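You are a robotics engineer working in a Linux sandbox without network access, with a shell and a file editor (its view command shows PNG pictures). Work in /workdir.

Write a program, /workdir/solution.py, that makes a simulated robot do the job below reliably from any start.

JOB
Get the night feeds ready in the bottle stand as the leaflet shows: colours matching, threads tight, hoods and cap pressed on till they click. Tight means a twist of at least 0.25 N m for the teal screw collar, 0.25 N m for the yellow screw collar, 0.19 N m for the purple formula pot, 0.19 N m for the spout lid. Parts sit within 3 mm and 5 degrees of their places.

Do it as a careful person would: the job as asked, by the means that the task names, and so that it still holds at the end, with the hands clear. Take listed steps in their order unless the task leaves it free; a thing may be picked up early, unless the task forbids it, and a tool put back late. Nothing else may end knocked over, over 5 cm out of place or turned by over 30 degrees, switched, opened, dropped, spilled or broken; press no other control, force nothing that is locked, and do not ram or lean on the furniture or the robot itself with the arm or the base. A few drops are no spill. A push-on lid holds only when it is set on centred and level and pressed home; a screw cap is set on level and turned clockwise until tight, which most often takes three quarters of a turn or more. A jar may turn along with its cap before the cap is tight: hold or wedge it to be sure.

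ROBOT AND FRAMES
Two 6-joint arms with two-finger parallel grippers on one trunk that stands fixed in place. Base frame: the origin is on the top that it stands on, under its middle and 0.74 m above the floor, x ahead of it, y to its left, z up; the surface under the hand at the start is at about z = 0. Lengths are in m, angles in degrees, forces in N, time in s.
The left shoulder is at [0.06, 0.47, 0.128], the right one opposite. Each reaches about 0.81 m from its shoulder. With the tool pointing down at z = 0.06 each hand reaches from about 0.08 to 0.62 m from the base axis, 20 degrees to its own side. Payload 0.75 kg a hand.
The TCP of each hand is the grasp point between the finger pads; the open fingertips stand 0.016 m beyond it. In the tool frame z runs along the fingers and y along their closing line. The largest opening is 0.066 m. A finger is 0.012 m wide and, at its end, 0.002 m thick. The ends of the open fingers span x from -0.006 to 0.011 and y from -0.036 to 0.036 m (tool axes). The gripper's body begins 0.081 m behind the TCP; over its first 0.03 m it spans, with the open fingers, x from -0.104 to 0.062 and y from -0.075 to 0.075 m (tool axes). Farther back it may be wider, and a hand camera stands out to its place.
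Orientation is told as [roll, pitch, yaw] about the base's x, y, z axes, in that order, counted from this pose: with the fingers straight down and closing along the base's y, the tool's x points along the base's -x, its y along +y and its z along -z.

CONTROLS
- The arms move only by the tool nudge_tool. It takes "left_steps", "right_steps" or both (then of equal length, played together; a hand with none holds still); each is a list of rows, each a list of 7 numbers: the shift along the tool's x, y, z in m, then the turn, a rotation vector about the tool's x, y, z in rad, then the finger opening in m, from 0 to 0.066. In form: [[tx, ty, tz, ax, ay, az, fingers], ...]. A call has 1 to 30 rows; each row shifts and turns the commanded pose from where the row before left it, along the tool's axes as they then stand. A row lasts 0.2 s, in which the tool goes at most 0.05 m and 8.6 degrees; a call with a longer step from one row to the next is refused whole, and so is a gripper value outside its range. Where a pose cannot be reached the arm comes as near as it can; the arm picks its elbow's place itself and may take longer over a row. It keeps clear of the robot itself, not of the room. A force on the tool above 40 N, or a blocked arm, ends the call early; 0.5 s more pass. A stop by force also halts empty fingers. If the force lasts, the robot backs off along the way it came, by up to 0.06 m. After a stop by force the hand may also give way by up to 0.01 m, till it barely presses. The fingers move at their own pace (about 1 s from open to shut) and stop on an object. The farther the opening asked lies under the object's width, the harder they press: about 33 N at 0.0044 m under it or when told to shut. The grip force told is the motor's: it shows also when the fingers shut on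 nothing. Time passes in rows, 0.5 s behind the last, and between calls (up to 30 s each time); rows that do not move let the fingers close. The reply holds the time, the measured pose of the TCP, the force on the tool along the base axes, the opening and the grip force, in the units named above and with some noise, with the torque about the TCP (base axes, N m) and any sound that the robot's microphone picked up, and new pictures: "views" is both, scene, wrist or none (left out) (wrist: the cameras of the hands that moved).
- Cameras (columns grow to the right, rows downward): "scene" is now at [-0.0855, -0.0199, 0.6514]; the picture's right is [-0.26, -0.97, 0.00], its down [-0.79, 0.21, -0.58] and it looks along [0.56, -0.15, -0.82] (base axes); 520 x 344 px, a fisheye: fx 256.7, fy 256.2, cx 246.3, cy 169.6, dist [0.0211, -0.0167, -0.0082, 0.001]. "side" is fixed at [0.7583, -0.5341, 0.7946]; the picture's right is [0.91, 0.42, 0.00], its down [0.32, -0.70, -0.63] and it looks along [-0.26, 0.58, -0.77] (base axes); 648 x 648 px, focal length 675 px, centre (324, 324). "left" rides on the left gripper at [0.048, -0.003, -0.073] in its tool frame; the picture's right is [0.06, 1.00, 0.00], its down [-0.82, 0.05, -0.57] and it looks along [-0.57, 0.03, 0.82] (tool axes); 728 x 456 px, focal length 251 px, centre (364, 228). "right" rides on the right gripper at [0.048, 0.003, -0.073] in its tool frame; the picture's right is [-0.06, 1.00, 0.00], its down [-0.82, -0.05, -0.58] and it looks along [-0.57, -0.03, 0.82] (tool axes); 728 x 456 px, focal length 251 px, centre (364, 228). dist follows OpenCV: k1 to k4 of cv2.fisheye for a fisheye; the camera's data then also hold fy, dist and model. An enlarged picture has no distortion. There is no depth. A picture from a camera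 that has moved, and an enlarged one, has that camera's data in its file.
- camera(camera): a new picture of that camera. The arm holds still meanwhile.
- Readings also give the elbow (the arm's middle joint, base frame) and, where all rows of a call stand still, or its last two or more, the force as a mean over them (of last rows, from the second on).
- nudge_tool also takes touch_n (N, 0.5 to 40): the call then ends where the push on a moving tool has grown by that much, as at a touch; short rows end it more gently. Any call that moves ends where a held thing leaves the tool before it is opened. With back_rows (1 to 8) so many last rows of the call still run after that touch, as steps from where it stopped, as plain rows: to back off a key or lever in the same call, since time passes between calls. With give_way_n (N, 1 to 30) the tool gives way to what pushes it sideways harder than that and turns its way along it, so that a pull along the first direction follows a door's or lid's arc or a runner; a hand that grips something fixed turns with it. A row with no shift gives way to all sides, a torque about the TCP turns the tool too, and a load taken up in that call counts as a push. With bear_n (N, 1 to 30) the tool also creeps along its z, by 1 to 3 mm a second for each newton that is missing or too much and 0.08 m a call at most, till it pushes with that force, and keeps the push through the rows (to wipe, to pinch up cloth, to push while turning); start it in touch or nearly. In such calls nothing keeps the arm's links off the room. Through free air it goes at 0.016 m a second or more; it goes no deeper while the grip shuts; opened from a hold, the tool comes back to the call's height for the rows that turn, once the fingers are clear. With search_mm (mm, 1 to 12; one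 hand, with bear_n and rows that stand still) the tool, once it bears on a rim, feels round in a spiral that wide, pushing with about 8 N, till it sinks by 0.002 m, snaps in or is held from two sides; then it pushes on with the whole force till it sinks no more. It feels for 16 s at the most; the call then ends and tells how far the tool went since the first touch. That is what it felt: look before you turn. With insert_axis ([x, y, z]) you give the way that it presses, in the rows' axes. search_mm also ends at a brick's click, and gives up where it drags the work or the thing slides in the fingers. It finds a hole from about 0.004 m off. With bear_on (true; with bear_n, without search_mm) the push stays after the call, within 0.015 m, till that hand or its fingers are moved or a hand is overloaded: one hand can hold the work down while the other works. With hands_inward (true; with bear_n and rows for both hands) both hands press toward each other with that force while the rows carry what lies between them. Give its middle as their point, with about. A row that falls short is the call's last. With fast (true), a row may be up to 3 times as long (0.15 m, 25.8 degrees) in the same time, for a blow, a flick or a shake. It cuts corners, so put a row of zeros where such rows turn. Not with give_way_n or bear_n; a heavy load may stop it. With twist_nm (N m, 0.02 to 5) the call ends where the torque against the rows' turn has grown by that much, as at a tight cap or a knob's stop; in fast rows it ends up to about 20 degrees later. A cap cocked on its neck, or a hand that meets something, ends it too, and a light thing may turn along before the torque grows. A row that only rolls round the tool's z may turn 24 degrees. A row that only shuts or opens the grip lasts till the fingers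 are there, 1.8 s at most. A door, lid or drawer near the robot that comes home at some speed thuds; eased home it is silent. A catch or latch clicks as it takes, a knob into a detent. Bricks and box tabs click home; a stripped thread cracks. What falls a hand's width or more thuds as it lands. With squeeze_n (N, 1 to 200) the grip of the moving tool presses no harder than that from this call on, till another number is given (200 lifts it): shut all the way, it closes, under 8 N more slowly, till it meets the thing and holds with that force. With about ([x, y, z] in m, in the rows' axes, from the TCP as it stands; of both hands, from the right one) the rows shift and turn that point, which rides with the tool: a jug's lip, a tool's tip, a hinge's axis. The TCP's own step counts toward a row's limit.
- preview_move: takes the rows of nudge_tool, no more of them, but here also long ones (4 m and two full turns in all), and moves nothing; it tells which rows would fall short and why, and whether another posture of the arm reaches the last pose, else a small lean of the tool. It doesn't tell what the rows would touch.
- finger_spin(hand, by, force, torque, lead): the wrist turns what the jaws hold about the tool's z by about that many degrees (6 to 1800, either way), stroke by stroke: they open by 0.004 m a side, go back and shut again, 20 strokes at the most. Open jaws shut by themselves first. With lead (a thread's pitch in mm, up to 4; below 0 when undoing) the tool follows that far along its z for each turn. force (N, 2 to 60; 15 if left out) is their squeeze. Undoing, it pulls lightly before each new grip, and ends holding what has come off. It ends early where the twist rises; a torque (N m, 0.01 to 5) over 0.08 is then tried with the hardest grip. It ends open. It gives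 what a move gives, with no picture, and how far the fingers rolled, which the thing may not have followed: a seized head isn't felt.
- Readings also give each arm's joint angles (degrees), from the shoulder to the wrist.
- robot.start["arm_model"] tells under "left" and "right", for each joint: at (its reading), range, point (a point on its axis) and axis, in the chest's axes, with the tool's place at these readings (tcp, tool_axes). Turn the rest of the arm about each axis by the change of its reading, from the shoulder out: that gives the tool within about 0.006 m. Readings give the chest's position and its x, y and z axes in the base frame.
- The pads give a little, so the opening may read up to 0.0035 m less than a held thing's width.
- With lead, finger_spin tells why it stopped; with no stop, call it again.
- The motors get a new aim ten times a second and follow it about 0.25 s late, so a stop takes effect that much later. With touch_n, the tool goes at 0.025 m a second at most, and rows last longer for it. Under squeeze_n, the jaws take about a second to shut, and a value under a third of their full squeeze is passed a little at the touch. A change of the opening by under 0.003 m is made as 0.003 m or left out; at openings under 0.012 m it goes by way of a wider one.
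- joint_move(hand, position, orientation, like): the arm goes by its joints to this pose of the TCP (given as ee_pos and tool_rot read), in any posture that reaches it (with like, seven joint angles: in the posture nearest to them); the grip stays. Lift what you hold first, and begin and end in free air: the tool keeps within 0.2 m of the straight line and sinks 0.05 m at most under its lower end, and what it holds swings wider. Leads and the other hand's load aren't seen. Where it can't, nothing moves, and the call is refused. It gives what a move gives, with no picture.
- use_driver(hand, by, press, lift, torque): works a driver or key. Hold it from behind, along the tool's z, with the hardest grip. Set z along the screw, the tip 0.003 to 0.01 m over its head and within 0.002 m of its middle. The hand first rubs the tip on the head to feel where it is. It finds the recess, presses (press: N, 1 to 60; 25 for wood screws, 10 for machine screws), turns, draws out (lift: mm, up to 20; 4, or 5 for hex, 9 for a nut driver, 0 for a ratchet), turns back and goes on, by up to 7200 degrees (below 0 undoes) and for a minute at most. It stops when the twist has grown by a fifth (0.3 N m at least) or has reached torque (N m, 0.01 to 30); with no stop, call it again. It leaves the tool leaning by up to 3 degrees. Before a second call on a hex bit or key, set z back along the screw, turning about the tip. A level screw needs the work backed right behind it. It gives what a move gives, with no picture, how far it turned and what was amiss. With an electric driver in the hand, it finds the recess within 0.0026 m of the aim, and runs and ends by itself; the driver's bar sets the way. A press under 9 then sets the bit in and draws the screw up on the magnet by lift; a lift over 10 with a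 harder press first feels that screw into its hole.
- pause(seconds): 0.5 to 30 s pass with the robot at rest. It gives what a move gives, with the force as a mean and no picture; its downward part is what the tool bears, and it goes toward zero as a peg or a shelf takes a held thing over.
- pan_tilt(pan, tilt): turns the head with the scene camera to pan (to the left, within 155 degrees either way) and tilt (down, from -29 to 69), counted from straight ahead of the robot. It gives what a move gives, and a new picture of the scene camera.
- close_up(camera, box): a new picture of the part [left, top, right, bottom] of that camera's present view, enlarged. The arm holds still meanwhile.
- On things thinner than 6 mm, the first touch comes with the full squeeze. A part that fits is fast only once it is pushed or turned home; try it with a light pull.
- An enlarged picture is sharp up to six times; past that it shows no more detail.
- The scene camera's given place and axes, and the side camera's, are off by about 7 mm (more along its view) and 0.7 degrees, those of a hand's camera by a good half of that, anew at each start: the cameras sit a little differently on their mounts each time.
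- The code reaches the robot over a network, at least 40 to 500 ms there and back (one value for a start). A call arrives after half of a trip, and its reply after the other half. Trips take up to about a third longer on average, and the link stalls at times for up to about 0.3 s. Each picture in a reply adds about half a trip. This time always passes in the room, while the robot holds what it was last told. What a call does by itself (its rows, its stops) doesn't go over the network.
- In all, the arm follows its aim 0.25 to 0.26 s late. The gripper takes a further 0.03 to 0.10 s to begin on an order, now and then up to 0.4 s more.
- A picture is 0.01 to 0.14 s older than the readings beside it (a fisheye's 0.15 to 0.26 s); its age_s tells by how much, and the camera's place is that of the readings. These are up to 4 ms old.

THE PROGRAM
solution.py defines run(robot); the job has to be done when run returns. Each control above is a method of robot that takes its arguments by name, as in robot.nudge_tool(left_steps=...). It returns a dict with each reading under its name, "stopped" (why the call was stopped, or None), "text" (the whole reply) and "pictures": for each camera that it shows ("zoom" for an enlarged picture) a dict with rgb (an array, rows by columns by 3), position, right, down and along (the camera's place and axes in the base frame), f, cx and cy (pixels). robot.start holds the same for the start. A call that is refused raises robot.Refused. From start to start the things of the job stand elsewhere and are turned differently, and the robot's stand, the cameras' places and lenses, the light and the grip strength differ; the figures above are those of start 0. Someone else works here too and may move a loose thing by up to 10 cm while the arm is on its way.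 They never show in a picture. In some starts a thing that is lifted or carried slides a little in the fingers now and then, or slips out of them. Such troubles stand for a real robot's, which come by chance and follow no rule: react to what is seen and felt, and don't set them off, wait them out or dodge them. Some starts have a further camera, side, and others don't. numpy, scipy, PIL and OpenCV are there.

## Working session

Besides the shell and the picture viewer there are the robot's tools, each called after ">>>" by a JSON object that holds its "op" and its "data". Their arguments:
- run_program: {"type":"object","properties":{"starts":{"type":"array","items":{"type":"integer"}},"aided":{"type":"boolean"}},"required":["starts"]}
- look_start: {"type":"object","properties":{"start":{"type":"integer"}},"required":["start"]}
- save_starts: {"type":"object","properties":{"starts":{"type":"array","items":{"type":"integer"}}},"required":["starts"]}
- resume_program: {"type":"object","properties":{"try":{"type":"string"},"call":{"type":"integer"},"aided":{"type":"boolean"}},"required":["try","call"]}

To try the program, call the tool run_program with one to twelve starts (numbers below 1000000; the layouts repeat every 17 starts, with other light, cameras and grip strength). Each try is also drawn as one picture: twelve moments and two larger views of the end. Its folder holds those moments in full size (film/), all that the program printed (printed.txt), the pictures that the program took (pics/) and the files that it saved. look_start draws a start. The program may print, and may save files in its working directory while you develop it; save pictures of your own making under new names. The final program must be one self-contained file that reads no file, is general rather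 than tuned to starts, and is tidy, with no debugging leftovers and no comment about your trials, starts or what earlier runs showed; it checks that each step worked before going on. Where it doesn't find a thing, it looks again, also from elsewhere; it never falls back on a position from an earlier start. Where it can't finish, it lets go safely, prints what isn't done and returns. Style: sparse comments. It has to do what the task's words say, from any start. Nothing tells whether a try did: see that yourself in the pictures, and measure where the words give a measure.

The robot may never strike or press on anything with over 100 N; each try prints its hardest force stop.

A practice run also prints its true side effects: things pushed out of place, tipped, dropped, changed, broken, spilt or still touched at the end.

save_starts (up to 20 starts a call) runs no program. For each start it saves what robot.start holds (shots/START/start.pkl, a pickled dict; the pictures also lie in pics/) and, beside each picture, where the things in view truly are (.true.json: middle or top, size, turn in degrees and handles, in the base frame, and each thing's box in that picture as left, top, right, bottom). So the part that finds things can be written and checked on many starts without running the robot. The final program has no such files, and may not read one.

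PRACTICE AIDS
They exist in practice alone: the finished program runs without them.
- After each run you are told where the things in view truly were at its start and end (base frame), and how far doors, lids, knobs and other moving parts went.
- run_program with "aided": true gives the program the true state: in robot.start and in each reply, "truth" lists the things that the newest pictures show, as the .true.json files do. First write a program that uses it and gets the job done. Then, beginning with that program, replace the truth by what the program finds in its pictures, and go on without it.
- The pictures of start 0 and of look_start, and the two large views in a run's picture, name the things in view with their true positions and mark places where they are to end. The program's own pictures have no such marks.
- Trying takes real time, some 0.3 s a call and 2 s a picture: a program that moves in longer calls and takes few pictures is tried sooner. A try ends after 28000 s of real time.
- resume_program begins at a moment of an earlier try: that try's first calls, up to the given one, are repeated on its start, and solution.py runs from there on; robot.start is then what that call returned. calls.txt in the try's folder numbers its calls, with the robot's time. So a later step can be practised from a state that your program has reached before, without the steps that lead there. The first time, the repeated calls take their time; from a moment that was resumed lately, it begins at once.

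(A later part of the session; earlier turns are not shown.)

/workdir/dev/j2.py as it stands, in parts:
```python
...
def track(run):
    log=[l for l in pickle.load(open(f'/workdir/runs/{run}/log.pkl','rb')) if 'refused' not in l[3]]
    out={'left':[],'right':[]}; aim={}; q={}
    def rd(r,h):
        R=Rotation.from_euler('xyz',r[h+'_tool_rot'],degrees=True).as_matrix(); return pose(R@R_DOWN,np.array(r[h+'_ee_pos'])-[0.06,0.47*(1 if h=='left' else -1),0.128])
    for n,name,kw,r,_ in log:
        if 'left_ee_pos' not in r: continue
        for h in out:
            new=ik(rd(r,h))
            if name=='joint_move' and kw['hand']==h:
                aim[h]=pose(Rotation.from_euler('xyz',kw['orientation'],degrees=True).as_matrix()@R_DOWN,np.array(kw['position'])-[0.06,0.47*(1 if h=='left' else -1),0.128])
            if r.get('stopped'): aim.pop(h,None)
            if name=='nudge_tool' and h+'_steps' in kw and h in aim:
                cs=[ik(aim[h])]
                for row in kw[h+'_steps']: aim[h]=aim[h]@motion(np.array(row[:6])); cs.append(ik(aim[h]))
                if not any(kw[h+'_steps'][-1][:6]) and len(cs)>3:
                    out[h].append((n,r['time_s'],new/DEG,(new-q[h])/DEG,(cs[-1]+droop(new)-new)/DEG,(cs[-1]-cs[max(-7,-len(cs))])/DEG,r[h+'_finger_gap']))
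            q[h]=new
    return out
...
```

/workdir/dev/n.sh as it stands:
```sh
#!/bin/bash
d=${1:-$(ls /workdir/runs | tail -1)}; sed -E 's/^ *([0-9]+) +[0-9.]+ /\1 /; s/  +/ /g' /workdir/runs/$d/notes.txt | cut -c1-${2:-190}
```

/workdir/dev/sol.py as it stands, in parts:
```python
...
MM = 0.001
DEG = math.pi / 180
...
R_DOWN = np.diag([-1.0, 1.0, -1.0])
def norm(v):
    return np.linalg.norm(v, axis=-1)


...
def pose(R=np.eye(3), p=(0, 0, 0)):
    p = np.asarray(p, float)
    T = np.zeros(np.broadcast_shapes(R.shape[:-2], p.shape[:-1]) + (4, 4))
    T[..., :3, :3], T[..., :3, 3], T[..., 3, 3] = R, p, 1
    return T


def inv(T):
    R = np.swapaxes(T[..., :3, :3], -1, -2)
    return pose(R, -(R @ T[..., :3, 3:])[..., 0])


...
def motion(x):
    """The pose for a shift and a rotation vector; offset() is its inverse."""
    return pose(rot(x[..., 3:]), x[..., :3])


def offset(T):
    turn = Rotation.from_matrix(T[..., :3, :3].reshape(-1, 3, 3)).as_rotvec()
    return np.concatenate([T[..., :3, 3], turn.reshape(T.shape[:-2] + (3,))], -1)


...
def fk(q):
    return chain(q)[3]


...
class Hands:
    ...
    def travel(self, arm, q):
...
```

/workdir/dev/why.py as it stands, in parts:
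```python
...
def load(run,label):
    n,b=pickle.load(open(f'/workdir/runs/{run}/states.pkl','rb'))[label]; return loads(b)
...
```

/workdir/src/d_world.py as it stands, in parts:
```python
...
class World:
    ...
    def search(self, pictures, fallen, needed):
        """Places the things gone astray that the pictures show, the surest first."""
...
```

View /workdir/dev/m.png

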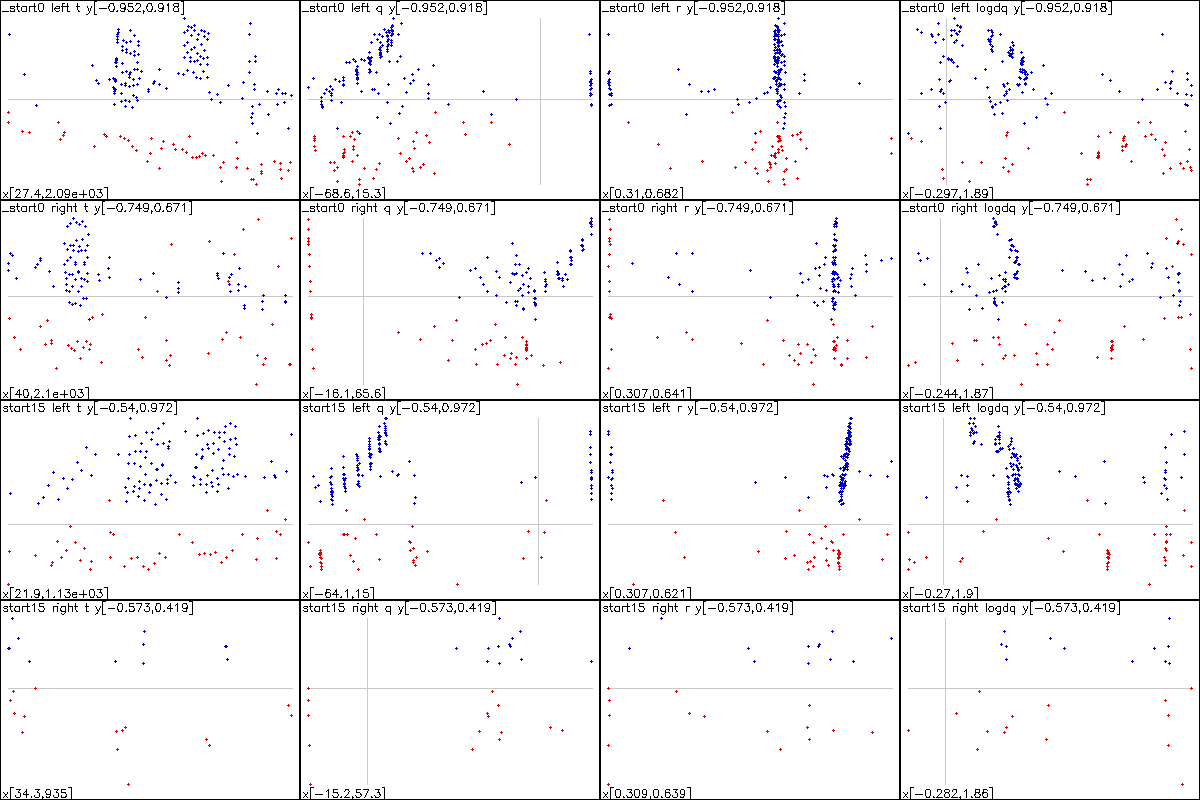

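```bash
cd /workdir/dev && cat > j3.py <<'E'
from j2 import *
np.set_printoptions(formatter={'float':lambda v:f'{v:6.2f}'})
o=track(sys.argv[1])
for h in o:
    for n,t,q,dq,res,last,g in o[h]:
        if abs(abs(q[0])-15)<1.5 and norm(fk(q*DEG)[:2,3])<0.33:
            d=fk((q+res)*DEG); e=fk(q*DEG)
            print(h,n,int(t),res,'tool',offset(inv(e)@d)/[MM,MM,MM,DEG,DEG,DEG])
E
python j3.py 025_start0; grep -n "nudge" ../runs/025_start0/calls.txt | sed -n 30,31p | cut -c1-400
```

```text
left 14 36 [  0.74  -0.29   0.23  -0.12   0.21   0.01] tool [  2.07   3.55  -0.50  -0.00   0.15  -0.72]
left 111 232 [ -0.07  -0.54  -0.37   0.26   0.13  -0.22] tool [  0.03   0.49  -5.12  -0.25  -0.79  -0.14]
left 358 686 [  0.18  -0.25  -0.33  -0.12  -0.06   0.28] tool [ -0.97   0.54  -3.14   0.09  -0.63   0.10]
left 401 764 [  0.23  -0.52  -0.25   0.15   0.02   0.04] tool [  0.08   1.72  -4.33  -0.19  -0.74  -0.17]
left 530 996 [  0.32  -0.49  -0.53   0.14   0.15  -0.28] tool [ -0.52   2.24  -5.62  -0.20  -0.87  -0.59]
left 581 1089 [  0.20  -0.46   0.07   0.30   0.46  -0.50] tool [  2.65   2.11  -2.31  -0.33   0.07  -0.69]
left 634 1181 [  0.13  -0.69   0.32  -0.03   0.34   0.12] tool [  3.50   0.56  -2.31   0.01  -0.03  -0.00]
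left 682 1264 [  0.29  -0.41  -0.47   0.04   0.13   0.20] tool [ -0.52   1.68  -4.82  -0.09  -0.74  -0.08]
left 834 1548 [  0.05  -0.81   0.11  -0.06   0.05  -0.29] tool [  1.94   0.10  -4.12   0.05  -0.65  -0.35]
left 880 1627 [  0.16  -0.74  -0.23  -0.16   0.31   0.07] tool [  1.51   0.32  -5.49   0.13  -0.66  -0.09]
left 939 1735 [  0.19  -0.70   0.26   0.22  -0.09  -0.42] tool [  1.83   1.81  -2.73  -0.25  -0.53  -0.60]
left 1000 1849 [ -0.06  -1.16   0.28   0.11   0.07  -0.39] tool [  3.24   0.10  -5.27  -0.10  -0.81  -0.33]
left 1082 1988 [  0.12  -0.20   0.17   0.33   0.07  -0.67] tool [  1.21   1.78  -0.30  -0.35   0.04  -0.77]
left 1110 2040 [  0.07  -1.01   0.19   0.23   0.10  -0.72] tool [  2.76   1.15  -4.88  -0.24  -0.72  -0.78]
left 1136 2089 [  0.05  -1.07   0.02   0.20   0.30  -0.21] tool [  2.93   0.92  -6.17  -0.21  -0.75  -0.24]
right 20 49 [ -0.19  -0.37   0.31   0.22   0.10   0.04] tool [  2.10  -0.27  -0.51  -0.18   0.05   0.23]
right 67 129 [ -0.45  -0.29   0.11   0.10   0.32   0.13] tool [  2.03  -2.10  -1.09  -0.02   0.14   0.58]
right 200 392 [ -0.62  -0.02  -0.13   0.26   0.26  -0.30] tool [  0.45  -2.41  -0.83  -0.16   0.10   0.32]
right 338 649 [ -0.18  -0.18  -0.87  -0.10   0.25   0.34] tool [ -1.92  -1.30  -5.61   0.13  -0.80   0.51]
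right 380 725 [ -0.16   0.64  -1.40  -0.21   0.62   0.37] tool [ -3.97  -1.60  -3.61   0.24  -0.14   0.52]
right 554 1037 [ -0.18   0.05  -0.62  -0.32   0.39   0.30] tool [ -0.93  -2.06  -2.94   0.35  -0.17   0.47]
right 597 1120 [  0.04   0.01  -0.84  -0.37   0.63   0.51] tool [ -0.86  -1.05  -4.31   0.37  -0.19   0.46]
right 659 1226 [  0.45   0.06  -1.70  -0.75   0.70   0.87] tool [ -3.75  -0.14  -8.57   0.67  -0.93   0.40]
right 806 1500 [  0.47   0.11  -1.80  -0.80   0.79   0.72] tool [ -3.91  -0.15  -8.84   0.71  -0.90   0.23]
right 881 1634 [  0.13   1.04  -2.16  -0.45   1.08   0.68] tool [ -5.86  -0.84  -5.26   0.42  -0.04   0.53]
right 909 1680 [  0.36   0.13  -1.81  -0.51   0.63   0.46] tool [ -4.54   0.17  -8.76   0.45  -1.05   0.10]
right 940 1741 [  0.57   0.27  -1.99  -0.55   0.85   0.96] tool [ -4.69   1.19  -8.86   0.44  -0.87   0.39]
right 1001 1856 [  0.66   0.42  -2.41  -0.96   1.20   1.05] tool [ -5.22   0.28 -10.16   0.84  -0.77   0.36]
right 1083 1995 [  0.25   0.63  -1.45  -0.52   0.93   0.90] tool [ -3.10  -0.45  -3.92   0.47   0.11   0.64]
right 1137 2095 [  0.50   1.09  -2.14  -0.71   0.92   0.97] tool [ -6.40   0.19  -4.83   0.63  -0.13   0.46]
57:57 109.6 s nudge_tool
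58:58 110.9 s nudge_tool
```

```bash
cd /workdir/dev && cat > j4.py <<'E'
from j2 import *
np.set_printoptions(formatter={'float':lambda v:f'{v:6.2f}'})
log=[l for l in pickle.load(open(f'/workdir/runs/025_start0/log.pkl','rb')) if 'refused' not in l[3]]
for h in ('left','right'):
  for name_,f in dict(plain=lambda r:motion(r),r3=lambda r:motion(r.round(3)),r4=lambda r:motion(r.round(4)),r5=lambda r:motion(r.round(5)),
      dead=lambda r:motion(np.r_[r[:3]*(norm(r[:3])>1e-4),r[3:]*(norm(r[3:])>1e-3)]),dead2=lambda r:motion(np.r_[r[:3]*(norm(r[:3])>5e-4),r[3:]])).items():
    A=B=None
    for n,name,kw,r,_ in log:
        if name=='joint_move' and kw['hand']==h: A=B=pose(Rotation.from_euler('xyz',kw['orientation'],degrees=True).as_matrix()@R_DOWN,np.array(kw['position']))
        if name=='nudge_tool' and h+'_steps' in kw and A is not None:
            for row in kw[h+'_steps']: row=np.array(row[:6]); A=A@motion(row); B=B@f(row)
    print(h,name_,offset(inv(A)@B)/[MM,MM,MM,DEG,DEG,DEG])
t=0
for n,name,kw,r,_ in log:
    if name=='joint_move': print(n,r['time_s']-t,r['text'][:200].replace('\n',' | '))
    t=r.get('time_s',t)
E
python j4.py
```

```text
left plain [  0.00   0.00   0.00   0.00   0.00   0.00]
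left r3 [ 65.63  -1.41 -39.83   0.68   0.07   0.00]
left r4 [ -2.80   0.82  -1.10   0.02   0.04   0.11]
left r5 [ -0.26   0.09  -0.03   0.01   0.01   0.02]
left dead [  0.71   4.71  18.92   2.28  -1.06   0.30]
left dead2 [ 16.90  -5.90 -30.42   0.00   0.00   0.00]
right plain [  0.00   0.00   0.00   0.00   0.00   0.00]
right r3 [ 13.63 -19.68  -7.48   0.01   0.26  -0.42]
right r4 [  2.25  -0.57   0.89  -0.02  -0.01  -0.09]
right r5 [  0.18  -0.09  -0.03   0.00  -0.01   0.02]
right dead [ -0.88  -2.95  14.35  -1.56  -0.58  -0.21]
right dead2 [ -8.88   2.75  -4.60   0.00   0.00   0.00]
2 1.0 time_s: 4.8 | left_ee_pos: [0.3616, 0.5475, 0.2794] | left_tool_rot: [0.2, -9.9, 14.8] | left_ft_force: [3.8, 1.4, 2.3] | left_wrist_torque: [-0.1, 0.15, -0.01] | left_finger_gap: 0.0659 | left_gripper_force: 0.1
4 0.9000000000000004 time_s: 10.3 | left_ee_pos: [0.3614, 0.5474, 0.2792] | left_tool_rot: [0.2, -9.9, 14.8] | left_ft_force: [3.0, 1.0, 1.3] | left_wrist_torque: [-0.07, 0.08, -0.03] | left_finger_gap: 0.0659 | left_gripper_force: 0
```

```bash
cd /workdir && dev/n.sh 025_start15 215 | sed -n 392,445p | sed 's/MISSED.*//'
```

```text
443 stroke -15 off [0.8 0.1 -0.2] f [-6.7 4.7 4.5] 0.19 -0.01 0.0521
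444 stroke -15 off [0.4 0.2 -0.0] f [-7.2 4.6 6.2] 0.4 -0.08 0.0521
445 stroke -14 off [2.6 0.1 -0.3] f [-9.1 4.0 5.6] 1.2 -0.77 0.0521
447 grip 0.066 {} 0.066 0.0
448 look lid s0.80/170 t1.5 true[389, 1, 96] err[-8.3 -3.7 0.1] T1 y44 | pot s0.57/42 t2.0 true[390, 2, 21] err[-7.7 -4.3 -0.2] T1 y-176 
449 glide 60.0 left [-0.4 -0.1 1.8] f [0.9 -1.5 -4.7]
450 look lid s0.85/115 t1.4 true[388, 1, 96] err[-7.2 -3.6 0.1] T1 y45 | pot s0.62/42 t1.8 true[390, 1, 21] err[-7.7 -3.3 -0.3] T1 y-176 
451 grip 0.066 {} 0.0657 0.2
452 look lid s0.69/91 t0.8 true[389, 1, 95] err[-7.2 -0.9 3.2] T0 y45 | pot UNSEEN s0.62/154 t1.2 true[389, 1, 21] err[-6.6 -0.1 2.3] T0 y-176 
453 glide 60.1 left [-0.4 2.0 2.1] f [7.5 6.1 -4.1]
454 look lid s0.80/87 t0.3 true[389, 1, 95] err[-6.9 -2.3 1.4] T0 y45 | pot s0.80/123 t0.6 true[389, 1, 21] err[-7.0 -1.8 0.4] T0 y-176 
454 SNAP pink-ring-0
454 PLAN pink base pot left 35 w21 24.0
457 look pot s0.71/22 t0.6 true[389, 1, 21] err[-7.0 -2.6 0.3] T0 y-176 | ring s0.68/91 t1.3 [521.8 52.9 21.7] 
458 glide 30.7 left [-0.4 0.1 -0.0] f [-5.1 6.7 -0.2]
459 look pot UNSEEN s0.76/14 t0.6 true[389, 1, 21] err[-7.0 -2.7 0.4] T0 y-176 | ring s0.68/104 t1.3 [521.8 52.9 21.7] 
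460 glide 30.3 left [0.4 0.8 0.3] f [-6.1 6.9 -0.1]
461 look pot UNSEEN s0.83/12 t0.8 true[389, 1, 21] err[-6.7 -3.0 0.2] T0 y-176 | ring s0.72/111 t1.3 [521.8 53.0 21.7] 
462 grip 0.011800000000000001 {'squeeze_n': 25} 0.0198 22.5
463 glide 30.0 left [-1.8 -1.5 2.5] f [1.0 -1.1 -6.3]
464 look pot UNSEEN s0.00/9 t0.6 true[391, 2, 49] err[-8.0 -2.8 -0.2] T0 y-175 | ring s0.71/106 t1.3 [521.8 53.0 21.7] 
466 look pot UNSEEN s0.00/10 t2.4 true[527, 58, 63] err[-5.6 -6.6 -0.8] T0 y-147 | ring UNSEEN s0.00/0 t1.3 [521.8 53.0 21.7] 
467 trim [-0.1 2.1 2.3] [1.3 0.6 0.0] -> [0.8 -0.7 1.3] [0.5 0.1 -0.2] [ 0 1 -1 1 1 1]
468 glide 5.1 left [0.3 0.6 1.0] f [-9.9 9.9 -3.7]
469 look pot UNSEEN s0.00/11 t0.8 true[526, 59, 58] err[-5.4 -6.2 -0.5] T1 y-146 | ring UNSEEN s0.00/0 t1.3 [521.8 53.0 21.7] 
470 trim [1.1 0.2 1.1] [-0.1 -0.4 0.0] -> [-1.1 1.2 0.2] [-0.1 0.0 0.0] [ 0 0 0 1 -1 1]
471 trim [-1.1 1.2 0.2] [-0.1 0.0 0.0] -> [-1.1 1.3 0.3] [-0.1 0.0 0.0] [ 0 0 0 1 1 -1]
472 trim [-1.1 1.3 0.3] [-0.1 0.0 0.0] -> [-1.2 1.3 1.0] [-0.0 0.1 -0.0] [ 0 0 0 1 1 -1]
473 trim [-1.2 1.3 1.0] [-0.0 0.1 -0.0] -> [-1.3 -1.3 1.3] [-0.3 0.0 -0.6] [ 0 0 0 1 1 -1]
474 glide 26.4 left [-2.4 5.2 -17.6] f [6.9 -6.0 11.8]
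475 look pot UNSEEN s0.00/7 t2.4 true[527, 60, 51] err[-1.4 -9.4 -2.3] T5 y-145 | ring UNSEEN s0.00/2 t1.2 [521.8 53.0 21.7] 
476 stroke 0 off [-3.7 3.4 1.0] f [6.6 -7.4 9.1] -0.04 0.08 0.0198
477 look pot UNSEEN s0.00/8 t3.1 true[527, 60, 52] err[-3.1 -8.3 -2.0] T3 y-145 | ring UNSEEN s0.00/1 t1.2 [521.8 53.0 21.7] 
478 glide 8.9 left [2.2 0.2 1.4] f [-8.8 7.0 -3.2]
479 look pot UNSEEN s0.52/13 t1.5 true[524, 61, 59] err[-3.9 -7.5 -1.7] T2 y-144 | ring UNSEEN s0.00/0 t1.2 [521.7 53.0 21.7] 
480 trim [1.3 -0.6 1.2] [-0.4 0.3 -0.0] -> [0.1 1.1 1.1] [0.0 0.4 -0.5] [ 0 0 0 1 -1 -1]
481 trim [0.1 1.1 1.1] [0.0 0.4 -0.5] -> [-0.3 1.0 1.1] [0.2 0.4 -1.0] [ 0 0 0 1 1 -1]
482 trim [-0.3 1.0 1.1] [0.2 0.4 -1.0] -> [0.8 0.6 1.5] [0.1 0.3 -0.9] [0 0 0 1 1 1]
483 trim [0.8 0.6 1.5] [0.1 0.3 -0.9] -> [0.8 0.6 1.4] [0.1 0.2 -0.8] [0 0 0 1 1 1]
484 glide 26.2 left [-4.6 2.3 -17.8] f [6.9 -6.8 12.6]
485 look pot UNSEEN s0.00/0 t0.6 true[525, 61, 51] err[-0.1 -10.1 -2.2] T5 y-143 | ring UNSEEN s0.00/1 t1.2 [521.7 53.0 21.7] 
486 stroke 0 off [-3.9 2.8 1.3] f [7.4 -5.2 10.1] -0.03 0.06 0.0198
487 look pot UNSEEN s0.00/0 t1.5 true[524, 62, 52] err[-1.7 -9.2 -2.0] T3 y-143 | ring UNSEEN s0.00/0 t1.2 [521.8 53.0 21.7] 
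488 glide 8.6 left [1.0 0.5 3.1] f [1.6 -0.6 -5.8]
489 look pot UNSEEN s0.00/0 t1.2 true[523, 61, 57] err[-3.1 -8.8 -1.8] T3 y-142 | ring UNSEEN s0.00/0 t1.2 [521.8 53.0 21.7] 
490 trim [1.7 1.0 3.3] [0.3 -0.2 0.0] -> [0.6 0.8 0.8] [0.2 0.0 -0.1] [ 0 0 -1 1 1 1]
491 trim [0.6 0.8 0.8] [0.2 0.0 -0.1] -> [0.5 -1.2 0.7] [-0.2 -0.0 -0.3] [0 0 0 1 1 1]
492 trim [0.5 -1.2 0.7] [-0.2 -0.0 -0.3] -> [0.5 -1.1 0.7] [-0.2 -0.0 -0.3] [ 0 0 0 1 -1 1]
493 trim [0.5 -1.1 0.7] [-0.2 -0.0 -0.3] -> [0.6 -1.1 0.7] [-0.2 -0.0 -0.3] [ 0 0 0 1 -1 1]
494 glide 26.9 left [-3.1 0.7 -18.0] f [3.2 -2.9 11.9]
495 look pot UNSEEN s0.00/0 t0.8 true[521, 63, 52] err[1.1 -10.5 -3.0] T7 y-141 | ring UNSEEN s0.00/0 t1.2 [521.7 53.0 21.7] 
496 stroke 0 off [-4.6 2.8 0.5] f [6.6 -4.4 10.0] -0.03 0.05 0.0198
497 look pot UNSEEN s0.00/0 t1.1 true[521, 63, 52] err[-0.9 -9.5 -2.2] T4 y-141 | ring UNSEEN s0.00/0 t1.2 [521.7 53.0 21.7] 
497 SETBACK ('pink', 'ring') the pink base pot does not go down
```

```bash
cd /workdir && cat src/f_plan.py; python - <<'E'
import re
for run in ('025_start0','025_start15'):
    tot=None
    for l in open(f'runs/{run}/notes.txt'):
        if 'SCREW' in l or 'SNAP' in l:
            if tot: print(name,tot,last[-3:])
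            tot=0 if 'SCREW' in l else None; name=l.split('SCREW')[-1][:18]; last=[]
        m=re.search(r'stroke (-?\d+) .*\] (\S+) (\S+) \S+$',l)
        if m and tot is not None: tot+=int(m[1]); last.append((int(m[1]),m[2],m[3]))
E
```

```text
# ---------------------------------------------------------------- planning

FINGERTIP = MM * np.array([2.5, 0, 16])
BACK_OFF = 0.06
SPIN_STEP = 7.5 * DEG
SPINS = np.arange(48) * SPIN_STEP

# For each kind: how low the fingertips reach on it (mm), its width there (mm), and the least and
# greatest angle between the fingers and its axis.
HOLDS = {
    "bottle": [(89, 40, 0, 80), (58, 54, 20, 80), (36, 54, 50, 130)],
    "vent": [(72.5, 23, 0, 80), (40, 7.6, 50, 130)],
    "teat": [(4.5, 30.8, 0, 75), (2, 30.8, 80, 120)],
    "collar": [(3, 55.4, 0, 70), (1, 55.4, 80, 180)],
    "hood": [(18, 56, 0, 70), (14, 56, 80, 180)],
    "base pot": [(22, 54, 0, 70)],
    "top pot": [(34, 54, 0, 70), (18, 54, 50, 70)],
    "lid": [(9.5, 54, 0, 70), (31.5, 20.8, 0, 50), (8, 54, 80, 180)],
    "cap": [(5, 28, 0, 70), (3, 28, 80, 180)],
}


class Grasp:
    """T is the tool's pose in the frame of the thing."""

    def __init__(self, low, width, angle, flipped):
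        self.width, self.angle = width, angle
        self.opening = min(width + 20 * MM, OPEN)
        R, s = lean(0, angle) @ rot_about(2, math.pi * flipped), math.sin(angle)
        self.T = pose(R, np.array([8 * MM * s, 0, low + 4.7 * MM * s]) - R @ FINGERTIP)
        self.merit = -abs(angle / DEG - 35) / 15 - 2 * flipped - (width > 0.05)


class Poke(Grasp):
    """Shut fingers whose lower tip is at this height on the thing's axis."""

    def __init__(self, height, angle):
        super().__init__(0, 0, angle, 0)
        self.T, self.opening = moved(self.T, UP * height - apply(self.T, FINGER_OUTLINE[2:3])[0]), 0.0


def hand_spheres(gap):
    """Centres and radii in the tool frame."""
    d = np.array([1.5, 5, 10, 17, 26, 38, 52, 68, 85])
    r = np.minimum(1 + 0.21 * d, 11.5)
    half = np.minimum(5 + 0.35 * d, 29) - r
    rows = [np.c_[2.5 + k * half, side * (gap / MM / 2 + 0.11 * np.minimum(d, 60) + r), 16 - d, r]
            for side in (-1, 1) for k in (-1, 0, 1)]
    rows += [[x, y, -92, 16] for x in (-8, 8) for y in range(-62, 63, 31)]
    rows += [[x, y, z, 17] for x, z in ((-91, -100), (-72, -112)) for y in (-9, 9)]
    rows += [[53, 0, -82, 13], [32, 0, -92, 12], [-45, 0, -120, 22],
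             [-7, 0, -122, 33], [0, 0, -160, 34], [0, 0, -200, 38]]
    return MM * np.vstack(rows)


class Planner:
    def __init__(self, world, arms):
        self.world, self.arms = world, arms
        self.whim, self.dice = 0.0, np.random.default_rng(0)

    def grasps(self, thing):
        """Holds on the thing or on what is screwed to it, where nothing wider is in the way."""
        tower, found = self.world.tower(thing), []
        for part, T in tower:
            if part is thing or part.fast and part.kind in ("collar", "top pot", "lid"):
                for low, width, least, most in HOLDS[part.kind]:
                    low, width = low * MM + T[2, 3], width * MM
                    if all(2 * other.shape.radius_at(low + up * MM - U[2, 3]) < width + MM
                           for other, U in tower if other is not part for up in range(0, 26, 2)):
                        angles = [a for a in range(least, most + 1, 5) if a <= 80 or a % 10 == 0]
                        found += [Grasp(low, width, a * DEG, flipped) for a in angles for flipped in (0, 1)]
        return found

    def spheres(self, arm, q, gap, laden=False):
        hand = hand_spheres(gap)
        for part, T in self.world.tower(arm.held) if laden else []:
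            skin = apply(arm.held.T @ T, part.shape.skin)
            hand = np.vstack([hand, np.c_[skin, np.zeros(len(skin))]])
        elbow, wrist, _, _ = chain(q)
        links = arm.shoulder + np.stack([0.6 * elbow, elbow] + [elbow + s * (wrist - elbow) for s in
                                                               (0.2, 0.4, 0.55, 0.7, 0.85)], 1)
        radii = np.r_[hand[:, 3], MM * np.array([45, 60, 50, 40, 36, 36, 36])]
        return np.concatenate([apply(arm.tool(q), hand[:, :3]), links], 1), radii

    def clearance(self, arm, q, gap, but=(), close=(), laden=False, alone=False):
        """For each row of q the distance from everything, up to 4 cm. Things named close may be
        grazed. Room is left for the leaflet on its easel and for clutter beyond the trays."""
        centres, radii = self.spheres(arm, q, gap, laden)
        x, y, z = np.moveaxis(centres, -1, 0)
        things = [(thing, self.world.where(thing)) for thing in self.world.known()]
        middle = np.mean([T[1, 3] for thing, T in things if thing.kind == "ring"] or [0.0])
        leaflet = np.max([0.89 * (x - 0.293 - 0.11 * np.abs(y) + 0.51 * z), z - 0.27,
                          np.abs(y - 0.025) - 0.285], 0)
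        clutter = np.maximum(z - 0.065, 0.47 - np.abs(y - middle))
        floor = z - np.where(radii < 4 * MM, TRAY_FLOOR - 4 * MM, 6 * MM)
        room = np.minimum(np.min([leaflet, clutter, floor], 0) - radii, 0.04)
        for thing, T in things:
            if thing not in but and thing.root().holder is not arm:
                points = apply(inv(T), centres)
                near = norm(points - thing.shape.middle) < thing.shape.bound + radii + 0.04
                distance = thing.shape.distance(points[near]) - radii[np.nonzero(near)[1]]
                room[near] = np.minimum(room[near], distance + 8 * MM * (thing in close))
        if alone:
            return room.min(1)
        return np.minimum(room.min(1), self.apart((centres, radii), arm.other, arm.other.q, arm.other.gap) - 5 * MM)

    def apart(self, spheres, arm, q, gap):
        """For each pose of the spheres their distance from an arm."""
        (centres, radii), (theirs, sizes) = spheres, self.spheres(arm, q[None], gap)
        distance = np.full(centres.shape[:2], 0.1)
        near = norm(centres - theirs[0].mean(0)) < 0.45
        distance[near] = (cdist(centres[near], theirs[0]) - sizes).min(1) - radii[np.nonzero(near)[1]]
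        return distance.min(1)

    def table(self, arm, thing, T, grasps, rise):
        """How good each grasp is at each spin, for the thing at T and raised; -inf where unfit.
        After a setback some whim is added, so that the next attempt differs."""
        tower, close = [part for part, _ in self.world.tower(thing)], self.world.column(T)
        merit = np.full((len(grasps), len(SPINS)), -np.inf)
        for row, grasp in zip(merit, grasps):
            tools = spun(T, SPINS) @ grasp.T
            q = arm.solve(np.stack([tools, along(tools, -BACK_OFF / 2), along(tools, -BACK_OFF)]
                                   + [moved(tools, UP * rise * share) for share in (0.5, 1) if rise]))
            slack = leeway(q).min(0)
            fit = np.nonzero((slack > 0) & (np.abs(q - q[0]).max((0, 2)) < 60 * DEG))[0]
            if len(fit):
                room = self.clearance(arm, q[:, fit].reshape(-1, 6), grasp.opening, tower, close, alone=True)
                room = room.reshape(len(q), -1).min(0) / MM
                ease = (np.minimum(slack[fit] / DEG, 16) / 3 - np.abs(q[0, fit, 3:]).sum(1) / (90 * DEG)
                        - 8 * np.abs(tools[fit, 2, 1]))
                row[fit] = np.where(room > 1, 4 * np.log(np.clip(room, 1, 14)) + ease, -np.inf)
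        return merit + self.whim * self.dice.normal(size=(len(grasps), 1))

    def pairing(self, jar, jar_pose, cap, cap_pose):
        """The best way for one hand to hold the jar while the other swings the cap round: a merit,
        arm, grasp and spin for either hand, and the angle of the swing."""
        holds = [Grasp(low * MM, width * MM, angle * DEG, 0) for low, width, _, _ in HOLDS[jar.kind]
                 if width == 54 and low < jar.shape.height / MM - 18 for angle in (50, 60, 70, 80)]
        low, width, _, _ = HOLDS[cap.kind][0]
        turns = [Grasp(low * MM, width * MM, angle * DEG, 0) for angle in range(20, 51, 5)]
        best = (-np.inf, None, None, 0)
        for holder, turner in (self.arms, self.arms[::-1]):
            holding, turning = self.table(holder, jar, jar_pose, holds, 0), self.table(turner, cap, cap_pose, turns, 0)
            hands = [self.spheres(turner, turner.solve(spun(cap_pose, SPINS[row > 0]) @ grasp.T), OPEN)
                     for grasp, row in zip(turns, turning)]
            for i, j in zip(*np.unravel_index(np.argsort(-holding, None)[:24], holding.shape)):
                if holding[i, j] < 5:
                    break
                q = holder.solve(spun(jar_pose, SPINS[j]) @ holds[i].T)
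                for grasp, row, hand in zip(turns, turning.copy(), hands):
                    row[row > 0] = np.minimum(row[row > 0], self.apart(hand, holder, q, OPEN) / MM - 6)
                    worst = row
                    for steps in range(1, 17):
                        worst = np.minimum(worst, np.roll(row, steps))
                        merit = min(worst.max(), 12) + 0.5 * holding[i, j] + 6 * math.log(steps) + grasp.merit
                        if worst.max() > 4 and steps > 3 and merit > best[0]:
                            best = (merit, (holder, holds[i], SPINS[j]), (turner, grasp, SPINS[worst.argmax()]),
                                    steps * SPIN_STEP)
        return best

    def stretch(self, a, b, level):
        """Joint angles from a to b; with level, the tool takes the shortest turn."""
        shares = np.linspace(0, 1, 2 + int(mileage(np.array([a, b]))[-1] / 0.015))
        if not level:
            return a + shares[:, None] * (b - a)
        A, B = [pose(rot_about(2, -q[0])) @ fk(q) for q in (a, b)]
        return ik(pose(rot_about(2, a[0] + shares * (b[0] - a[0]))) @ blend(A, B, shares))

    def route(self, arm, goal, gap, margin):
        """A clear path to these joint angles, or None. Pots and loose towers stay upright on it."""
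        thing, ends = arm.held, np.array([arm.q, goal])
        laden = thing is not None
        upright = laden and ("pot" in thing.kind or len(self.world.tower(thing)) > 1)
        most_tilt = tilt_of(arm.tool(ends) @ thing.T).max() + 10 * DEG if upright else None
        end_room = np.minimum(self.clearance(arm, ends, gap, laden=laden), margin) - 2 * MM
        end_slack = min(leeway(ends).min(), 0) - 6 * DEG

        def fits(q):
            tools = arm.tool(q)
            far = norm(tools[:, None, :3, 3] - arm.tool(ends)[:, :3, 3])
            needed = np.minimum((end_room + 7 * margin * far).min(1), margin)
            good = (leeway(q) > end_slack) & (self.clearance(arm, q, gap, laden=laden) > needed)
            return good & (tilt_of(tools @ thing.T) < most_tilt) if upright else good

        def link(a, b):
            for level in (True, False):
                path = self.stretch(a, b, level)
                if np.abs(np.diff(path, axis=0)).max() < 14 * DEG and fits(path).all():
                    return path
            return None

        def detours(q):
            T, waist = fk(q), rot_about(2, q[0])
            shifts = [waist @ [-back, aside, up] for up in (0.03, 0.07, 0.13, 0.2) for back in (0, 0.06, 0.14)
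                      for aside in (0, -0.08, 0.08)]
            shifts += [-back * T[:3, 2] + UP * up for back in (0.04, 0.09) for up in (0, 0.05)]
            turned = [pose(rot_about(2, turn) @ T[:3, :3], T[:3, 3]) for turn in (0, -0.7, 0.7)]
            q = ik(np.array([moved(V, shift) for V in turned for shift in shifts]))
            return q[(leeway(q) > 0) & fits(q)]

        direct = link(*ends)
        if direct is not None:
            return direct
        nodes = np.vstack([ends, detours(arm.q), detours(goal)])
        tips, links = fk(nodes)[:, :3, 3], {}
        cost = np.maximum(cdist(tips, tips), 0.2 * cdist(nodes, nodes, "chebyshev")) + 0.04
        while len(links) < 700:
            total, before = dijkstra(cost, indices=0, return_predecessors=True)
            if total[1] == np.inf:
                break
            legs = [(before[1], 1)]
            while legs[0][0]:
                legs.insert(0, (before[legs[0][0]], legs[0][0]))
            for i, j in legs:
                if (i, j) not in links:
                    links[i, j] = link(nodes[i], nodes[j])
                cost[i, j] = np.inf if links[i, j] is None else 0.7 * cost[i, j]
            if all(links[leg] is not None for leg in legs):
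                return np.vstack([links[leg] for leg in legs])
        return None
 yellow collar 32. -743 [(-15, '0.04', '0.2'), (-15, '0.08', '0.16'), (-13, '-0.54', '0.79')]
 teal collar 33.0  -718 [(-15, '0.22', '0.04'), (-15, '0.22', '0.09'), (-14, '0.72', '-0.46')]
 purple top pot 27 -709 [(-15, '0.42', '-0.12'), (-15, '0.58', '-0.29'), (-3, '1.27', '-0.87')]
 white lid 29.0 [( -1 [(-1, '0.11', '0.0')]
 white lid 31.0 [( -161 [(-16, '0.24', '-0.08'), (-15, '0.27', '-0.06'), (-8, '0.3', '-0.1')]
 white lid 30.0 [( -1 [(-1, '0.13', '0.03')]
 purple top pot 27 -719 [(-15, '0.18', '0.02'), (-15, '0.37', '-0.14'), (-15, '0.66', '-0.4')]
 white lid 32.0 [( -717 [(-15, '0.19', '-0.01'), (-15, '0.4', '-0.08'), (-14, '1.2', '-0.77')]
```

```bash
cd /workdir
for r in 025_start0 025_start15; do grep -B4 SITS runs/$r/notes.txt | grep "look\|SITS" | sed -E 's/^ *([0-9]+) +[0-9.]+ +//; s/ true[^|]*//g; s/MISSED.*//; s/look //' | paste -sd' ' | sed 's/\(SITS [a-z ]*\[[^]]*\] [0-9.]*\)/\1\n/g'; done | cut -c1-200; dev/n.sh 025_start15 200 | sed -n 505,532p | sed 's/MISSED.*//'
```

```text
bottle s0.74/148 t0.2| ring s0.83/56 t0.4 [500.8 -56.1 22.0]  bottle s0.76/104 t0.3| ring s0.81/49 t0.4 [500.8 -56.1 22.0]  SITS teal bottle [-0.8 -0.8 0.1] 0.5
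 bottle s0.83/95 t0.3| ring s0.80/24 t0.1 [509.8 113.5 21.5]  bottle s0.80/101 t0.3| ring s0.78/36 t0.1 [509.7 113.4 21.5]  SITS yellow bottle [-0.6 0.0 0.5] 0.4
 vent s0.86/83 t1.4| bottle s0.72/97 t0.1 vent s0.86/57 t0.6| bottle s0.77/100 t0.1 SITS blue vent [-0.1 0.7 31.9] 0.5
 vent s0.79/98 t0.4| bottle s0.85/96 t0.4 vent s0.78/69 t0.1| bottle s0.85/66 t0.4 SITS blue vent [-0.7 -0.6 32.1] 0.3
 teat s0.45/142 t2.3| vent UNSEEN s0.00/30 t3.5 teat s0.82/88 t1.6| vent UNSEEN s0.00/16 t0.6 SITS cream teat [0.1 0.2 67.7] 2.1
 teat s0.48/146 t2.9| vent UNSEEN s0.00/35 t0.1 teat s0.83/90 t1.7| vent UNSEEN s0.00/25 t0.1 SITS cream teat [-0.5 -0.2 71.3] 1.7
 collar s0.76/174 t0.9| bottle s0.80/92 t0.2 collar s0.77/123 t0.9| bottle s0.79/99 t0.2 SITS yellow collar [-0.3 0.1 94.4] 0.9
 bottle s0.84/184 t0.3| ring s0.79/92 t0.2 [509.9 113.3 21.7]  bottle s0.84/122 t0.2| ring s0.82/77 t0.2 [509.9 113.3 21.7]  SITS yellow bottle [0.3 -0.2 -0.0] 0.3
 collar s0.82/152 t0.7| bottle s0.55/94 t0.3 collar s0.81/110 t0.6| bottle s0.57/102 t0.2 SITS teal collar [0.4 -0.3 94.1] 0.7
 bottle s0.76/131 t0.2| ring s0.82/47 t0.3 [501.7 -56.5 22.1]  bottle s0.80/104 t0.1| ring s0.84/45 t0.2 [501.7 -56.5 22.1]  SITS teal bottle [-0.8 -0.2 -0.4] 0.3
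 hood s0.74/132 t0.4| collar s0.81/62 t0.1 hood s0.86/100 t1.1| collar s0.84/42 t0.1 SITS teal hood [-0.1 -0.3 12.6] 1.2
 hood s0.85/152 t1.2| collar s0.85/54 t0.3 hood s0.85/100 t0.9| collar s0.84/37 t0.3 SITS yellow hood [0.1 -0.5 12.2] 1.1
 pot s0.59/259 t0.7| pot s0.80/87 t0.3 pot s0.63/171 t0.7| pot s0.77/75 t0.6 SITS purple top pot [-1.1 -1.3 37.6] 0.5
 lid UNSEEN s0.38/141 t2.5| pot s0.63/86 t3.2 lid s0.56/96 t2.4| pot s0.51/58 t3.4 SITS white lid [1.3 -2.3 48.3] 3.0

bottle s0.74/146 t0.3| ring s0.81/57 t0.5 [522.3 -31.7 22.2]  bottle s0.73/104 t0.3| ring s0.80/37 t0.5 [522.3 -31.6 22.2]  SITS teal bottle [-0.2 -0.9 0.7] 0.3
 bottle s0.81/98 t0.5| ring s0.78/20 t0.1 [522.0 137.8 22.0]  bottle s0.79/103 t0.4| ring s0.83/43 t0.1 [522.0 137.8 22.0]  SITS yellow bottle [-0.8 0.4 -0.3] 0.5
 pot s0.59/267 t0.4| pot s0.66/114 t0.7 pot s0.63/183 t0.2| pot s0.72/82 t1.0 SITS purple top pot [-1.8 -1.7 38.1] 0.8
 lid s0.77/144 t0.3| pot s0.50/76 t1.8 lid s0.79/98 t0.3| pot UNSEEN s0.50/75 t1.7 SITS white lid [0.8 -0.3 48.0] 1.9
 pot UNSEEN s0.00/6 t1.2| ring s0.82/38 t1.2 [521.7 52.8 21.7]  pot UNSEEN s0.00/3 t1.1| ring s0.77/32 t1.2 [521.8 52.8 21.7]  SITS pink base pot [-0.1 0.3 -0.8] 1.2
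 cap s0.82/90 t0.8| lid s0.81/122 t0.2 cap s0.86/58 t0.6| lid s0.84/77 t0.2 SITS orange cap [-0.2 -0.9 29.1] 0.6

559 stroke 0 off [-2.0 0.8 0.2] f [9.4 -7.6 3.5] -0.07 0.02 0.0267
560 look cap s0.85/61 t1.4 true[528, 59, 126] err[-5.7 -4.7 0.6] T4 y101 | lid s0.84/118 t0.2 true[528, 59, 107] err[-5.8 -5.0 0.6] T1 y35 
561 glide 13.9 left [0.6 -0.1 -0.4] f [2.1 -0.9 -3.6]
562 look cap s0.85/61 t0.6 true[527, 59, 140] err[-5.7 -4.4 0.7] T3 y101 | lid s0.80/126 t0.3 true[529, 58, 107] err[-6.8 -4.0 0.6] T0 y35 
563 trim [1.0 -0.6 -0.2] [0.1 -0.8 0.0] -> [0.4 -0.4 -0.2] [-0.0 -0.6 0.1] [ 0 0 0 1 -1 1]
564 glide 19.2 left [-2.8 3.2 -12.4] f [4.9 -4.5 11.2]
565 look cap s0.86/60 t1.8 true[531, 56, 134] err[-6.0 -4.9 0.2] T2 y101 | lid s0.77/120 t2.1 true[532, 56, 108] err[-6.6 -4.9 -0.1] T3 y35 
566 stroke 1 off [0.3 -1.3 -7.9] f [-9.0 8.4 3.9] 0.04 0.01 0.0264
567 look cap s0.84/59 t1.4 true[531, 55, 126] err[-6.2 -4.5 0.2] T1 y102 | lid s0.84/118 t1.6 true[530, 56, 108] err[-5.2 -4.9 -0.2] T1 y35 
568 grip 0.048 {} 0.0475 0.0
569 look cap s0.82/90 t0.8 true[529, 57, 126] err[-4.9 -4.7 -0.7] T0 y98 | lid s0.81/122 t0.2 true[529, 58, 107] err[-5.9 -5.3 0.3] T0 y35 
570 glide 60.0 left [2.3 0.7 3.6] f [9.7 -10.2 0.7]
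571 look cap s0.86/58 t0.6 true[529, 57, 126] err[-4.9 -4.7 -0.5] T0 y98 | lid s0.84/77 t0.2 true[529, 58, 107] err[-5.8 -5.2 0.4] T0 y35 
571 SITS orange cap [-0.2 -0.9 29.1] 0.6
571 PRESS orange cap
573 look cap s0.86/43 t0.2 true[529, 57, 126] err[-5.3 -4.7 -1.1] T0 y98 | pot UNSEEN s0.00/0 t1.1 true[529, 58, 33] err[-6.1 -5.7 -1.1] T0 y174 
574 glide 32.7 left [0.8 0.2 0.8] f [-9.7 7.2 -2.4]
575 look cap s0.85/58 t0.2 true[529, 57, 126] err[-5.3 -4.8 -0.9] T0 y98 | pot UNSEEN s0.00/0 t1.1 true[529, 58, 33] err[-6.2 -5.8 -1.1] T0 y174 
576 glide 29.5 left [0.9 0.4 1.1] f [-9.9 7.1 -1.5]
577 look cap s0.86/65 t0.1 true[529, 57, 126] err[-5.3 -4.8 -0.8] T0 y98 | pot UNSEEN s0.00/0 t1.2 true[529, 58, 33] err[-6.2 -5.8 -1.0] T0 y174 
578 stroke 0 off [1.4 -0.6 -2.7] f [3.0 -3.5 10.0] -0.08 -0.03 0.0
579 stroke 0 off [-4.0 4.0 0.4] f [7.0 -7.1 10.3] 0.07 0.03 0.0
580 TEXT None ['heard: snap']
580 stroke 0 off [1.3 -0.1 -1.4] f [-5.0 3.4 15.2] -0.1 0.02 0.0
582 glide 24.4 left [1.5 0.0 1.4] f [0.7 -1.7 -4.5]
583 look cap s0.86/57 t0.1 true[529, 58, 124] err[-5.5 -5.6 0.2] T0 y98 | pot UNSEEN s0.00/0 t1.2 true[529, 58, 33] err[-6.4 -5.8 -1.0] T0 y174 
583 SNAP rec583
587 RECOVERED astray [] seats [('teal bottle', 'teal ring'), ('pink base pot', 'pink ring')]
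```

```bash
cd /workdir/dev && python v.py 025_start15 205 208 331 341 180,20,550,330 2>&1 | tail -3; ../dev/n.sh 025_start15 200 | sed -n 180,190p | cut -c1-170
```

```text
    log,est=cache[run]; arm=loads(est[n]); r=log[n][3]; d=dict(r['pictures'][arm.hand]); d['rgb']=cv2.imdecode(d['rgb'],1)
                                  ~~~^^^
KeyError: 205
199 glide 18.0 left [-0.4 0.4 2.4] f [1.1 -0.2 3.3]
200 look pot s0.57/230 t0.3 true[388, 3, 70] err[-5.7 -3.3 0.2] T0 y70 | pot s0.70/93 t0.3 true[388, 3, 21] err[-6.3 -3.7 0.0] T0 y179 
201 trim [-0.9 -0.3 2.8] [-0.2 -0.0 -0.0] -> [0.9 -1.1 3.4] [-0.6 -0.3 0.2] [ 0 -1 0 -1 1 1]
202 trim [0.9 -1.1 3.4] [-0.6 -0.3 0.2] -> [0.6 -0.3 1.9] [-0.4 -0.3 -0.2] [ 0 -1 0 -1 -1 -1]
203 glide 10.1 left [-1.8 1.9 -1.6] f [2.9 -2.9 7.2]
204 look pot s0.56/227 t0.4 true[390, 2, 63] err[-6.5 -4.1 -0.1] T0 y71 | pot s0.65/95 t0.5 true[390, 2, 21] err[-8.2 -2.7 -0.2] T0 y179 
205 grip 0.066 {} 0.066 0.1
206 look pot s0.59/267 t0.4 true[390, 2, 63] err[-6.2 -4.4 -0.1] T0 y71 | pot s0.66/114 t0.7 true[390, 2, 21] err[-8.2 -2.9 -0.2] T0 y179 
207 glide 60.0 left [0.4 0.3 4.4] f [6.7 -8.1 -1.3]
208 look pot s0.63/183 t0.2 true[390, 2, 63] err[-6.4 -4.4 -0.1] T0 y71 | pot s0.72/82 t1.0 true[390, 2, 21] err[-8.0 -2.9 -0.2] T0 y179 
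208 SITS purple top pot [-1.8 -1.7 38.1] 0.8
```

View /workdir/dev/m.png

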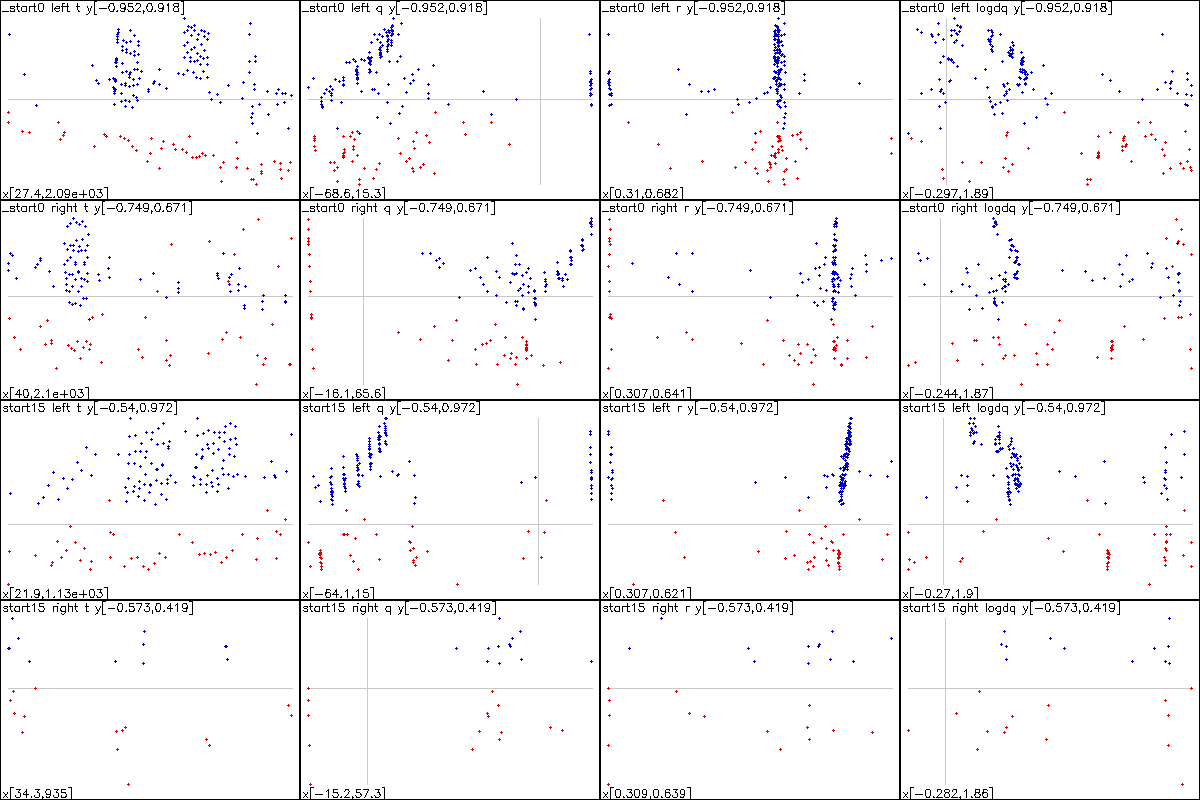

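```bash
cd /workdir/dev && python v.py 025_start15 206 208 341 469 180,20,550,330 2>&1 | tail -3
```

```text
(no output)
```

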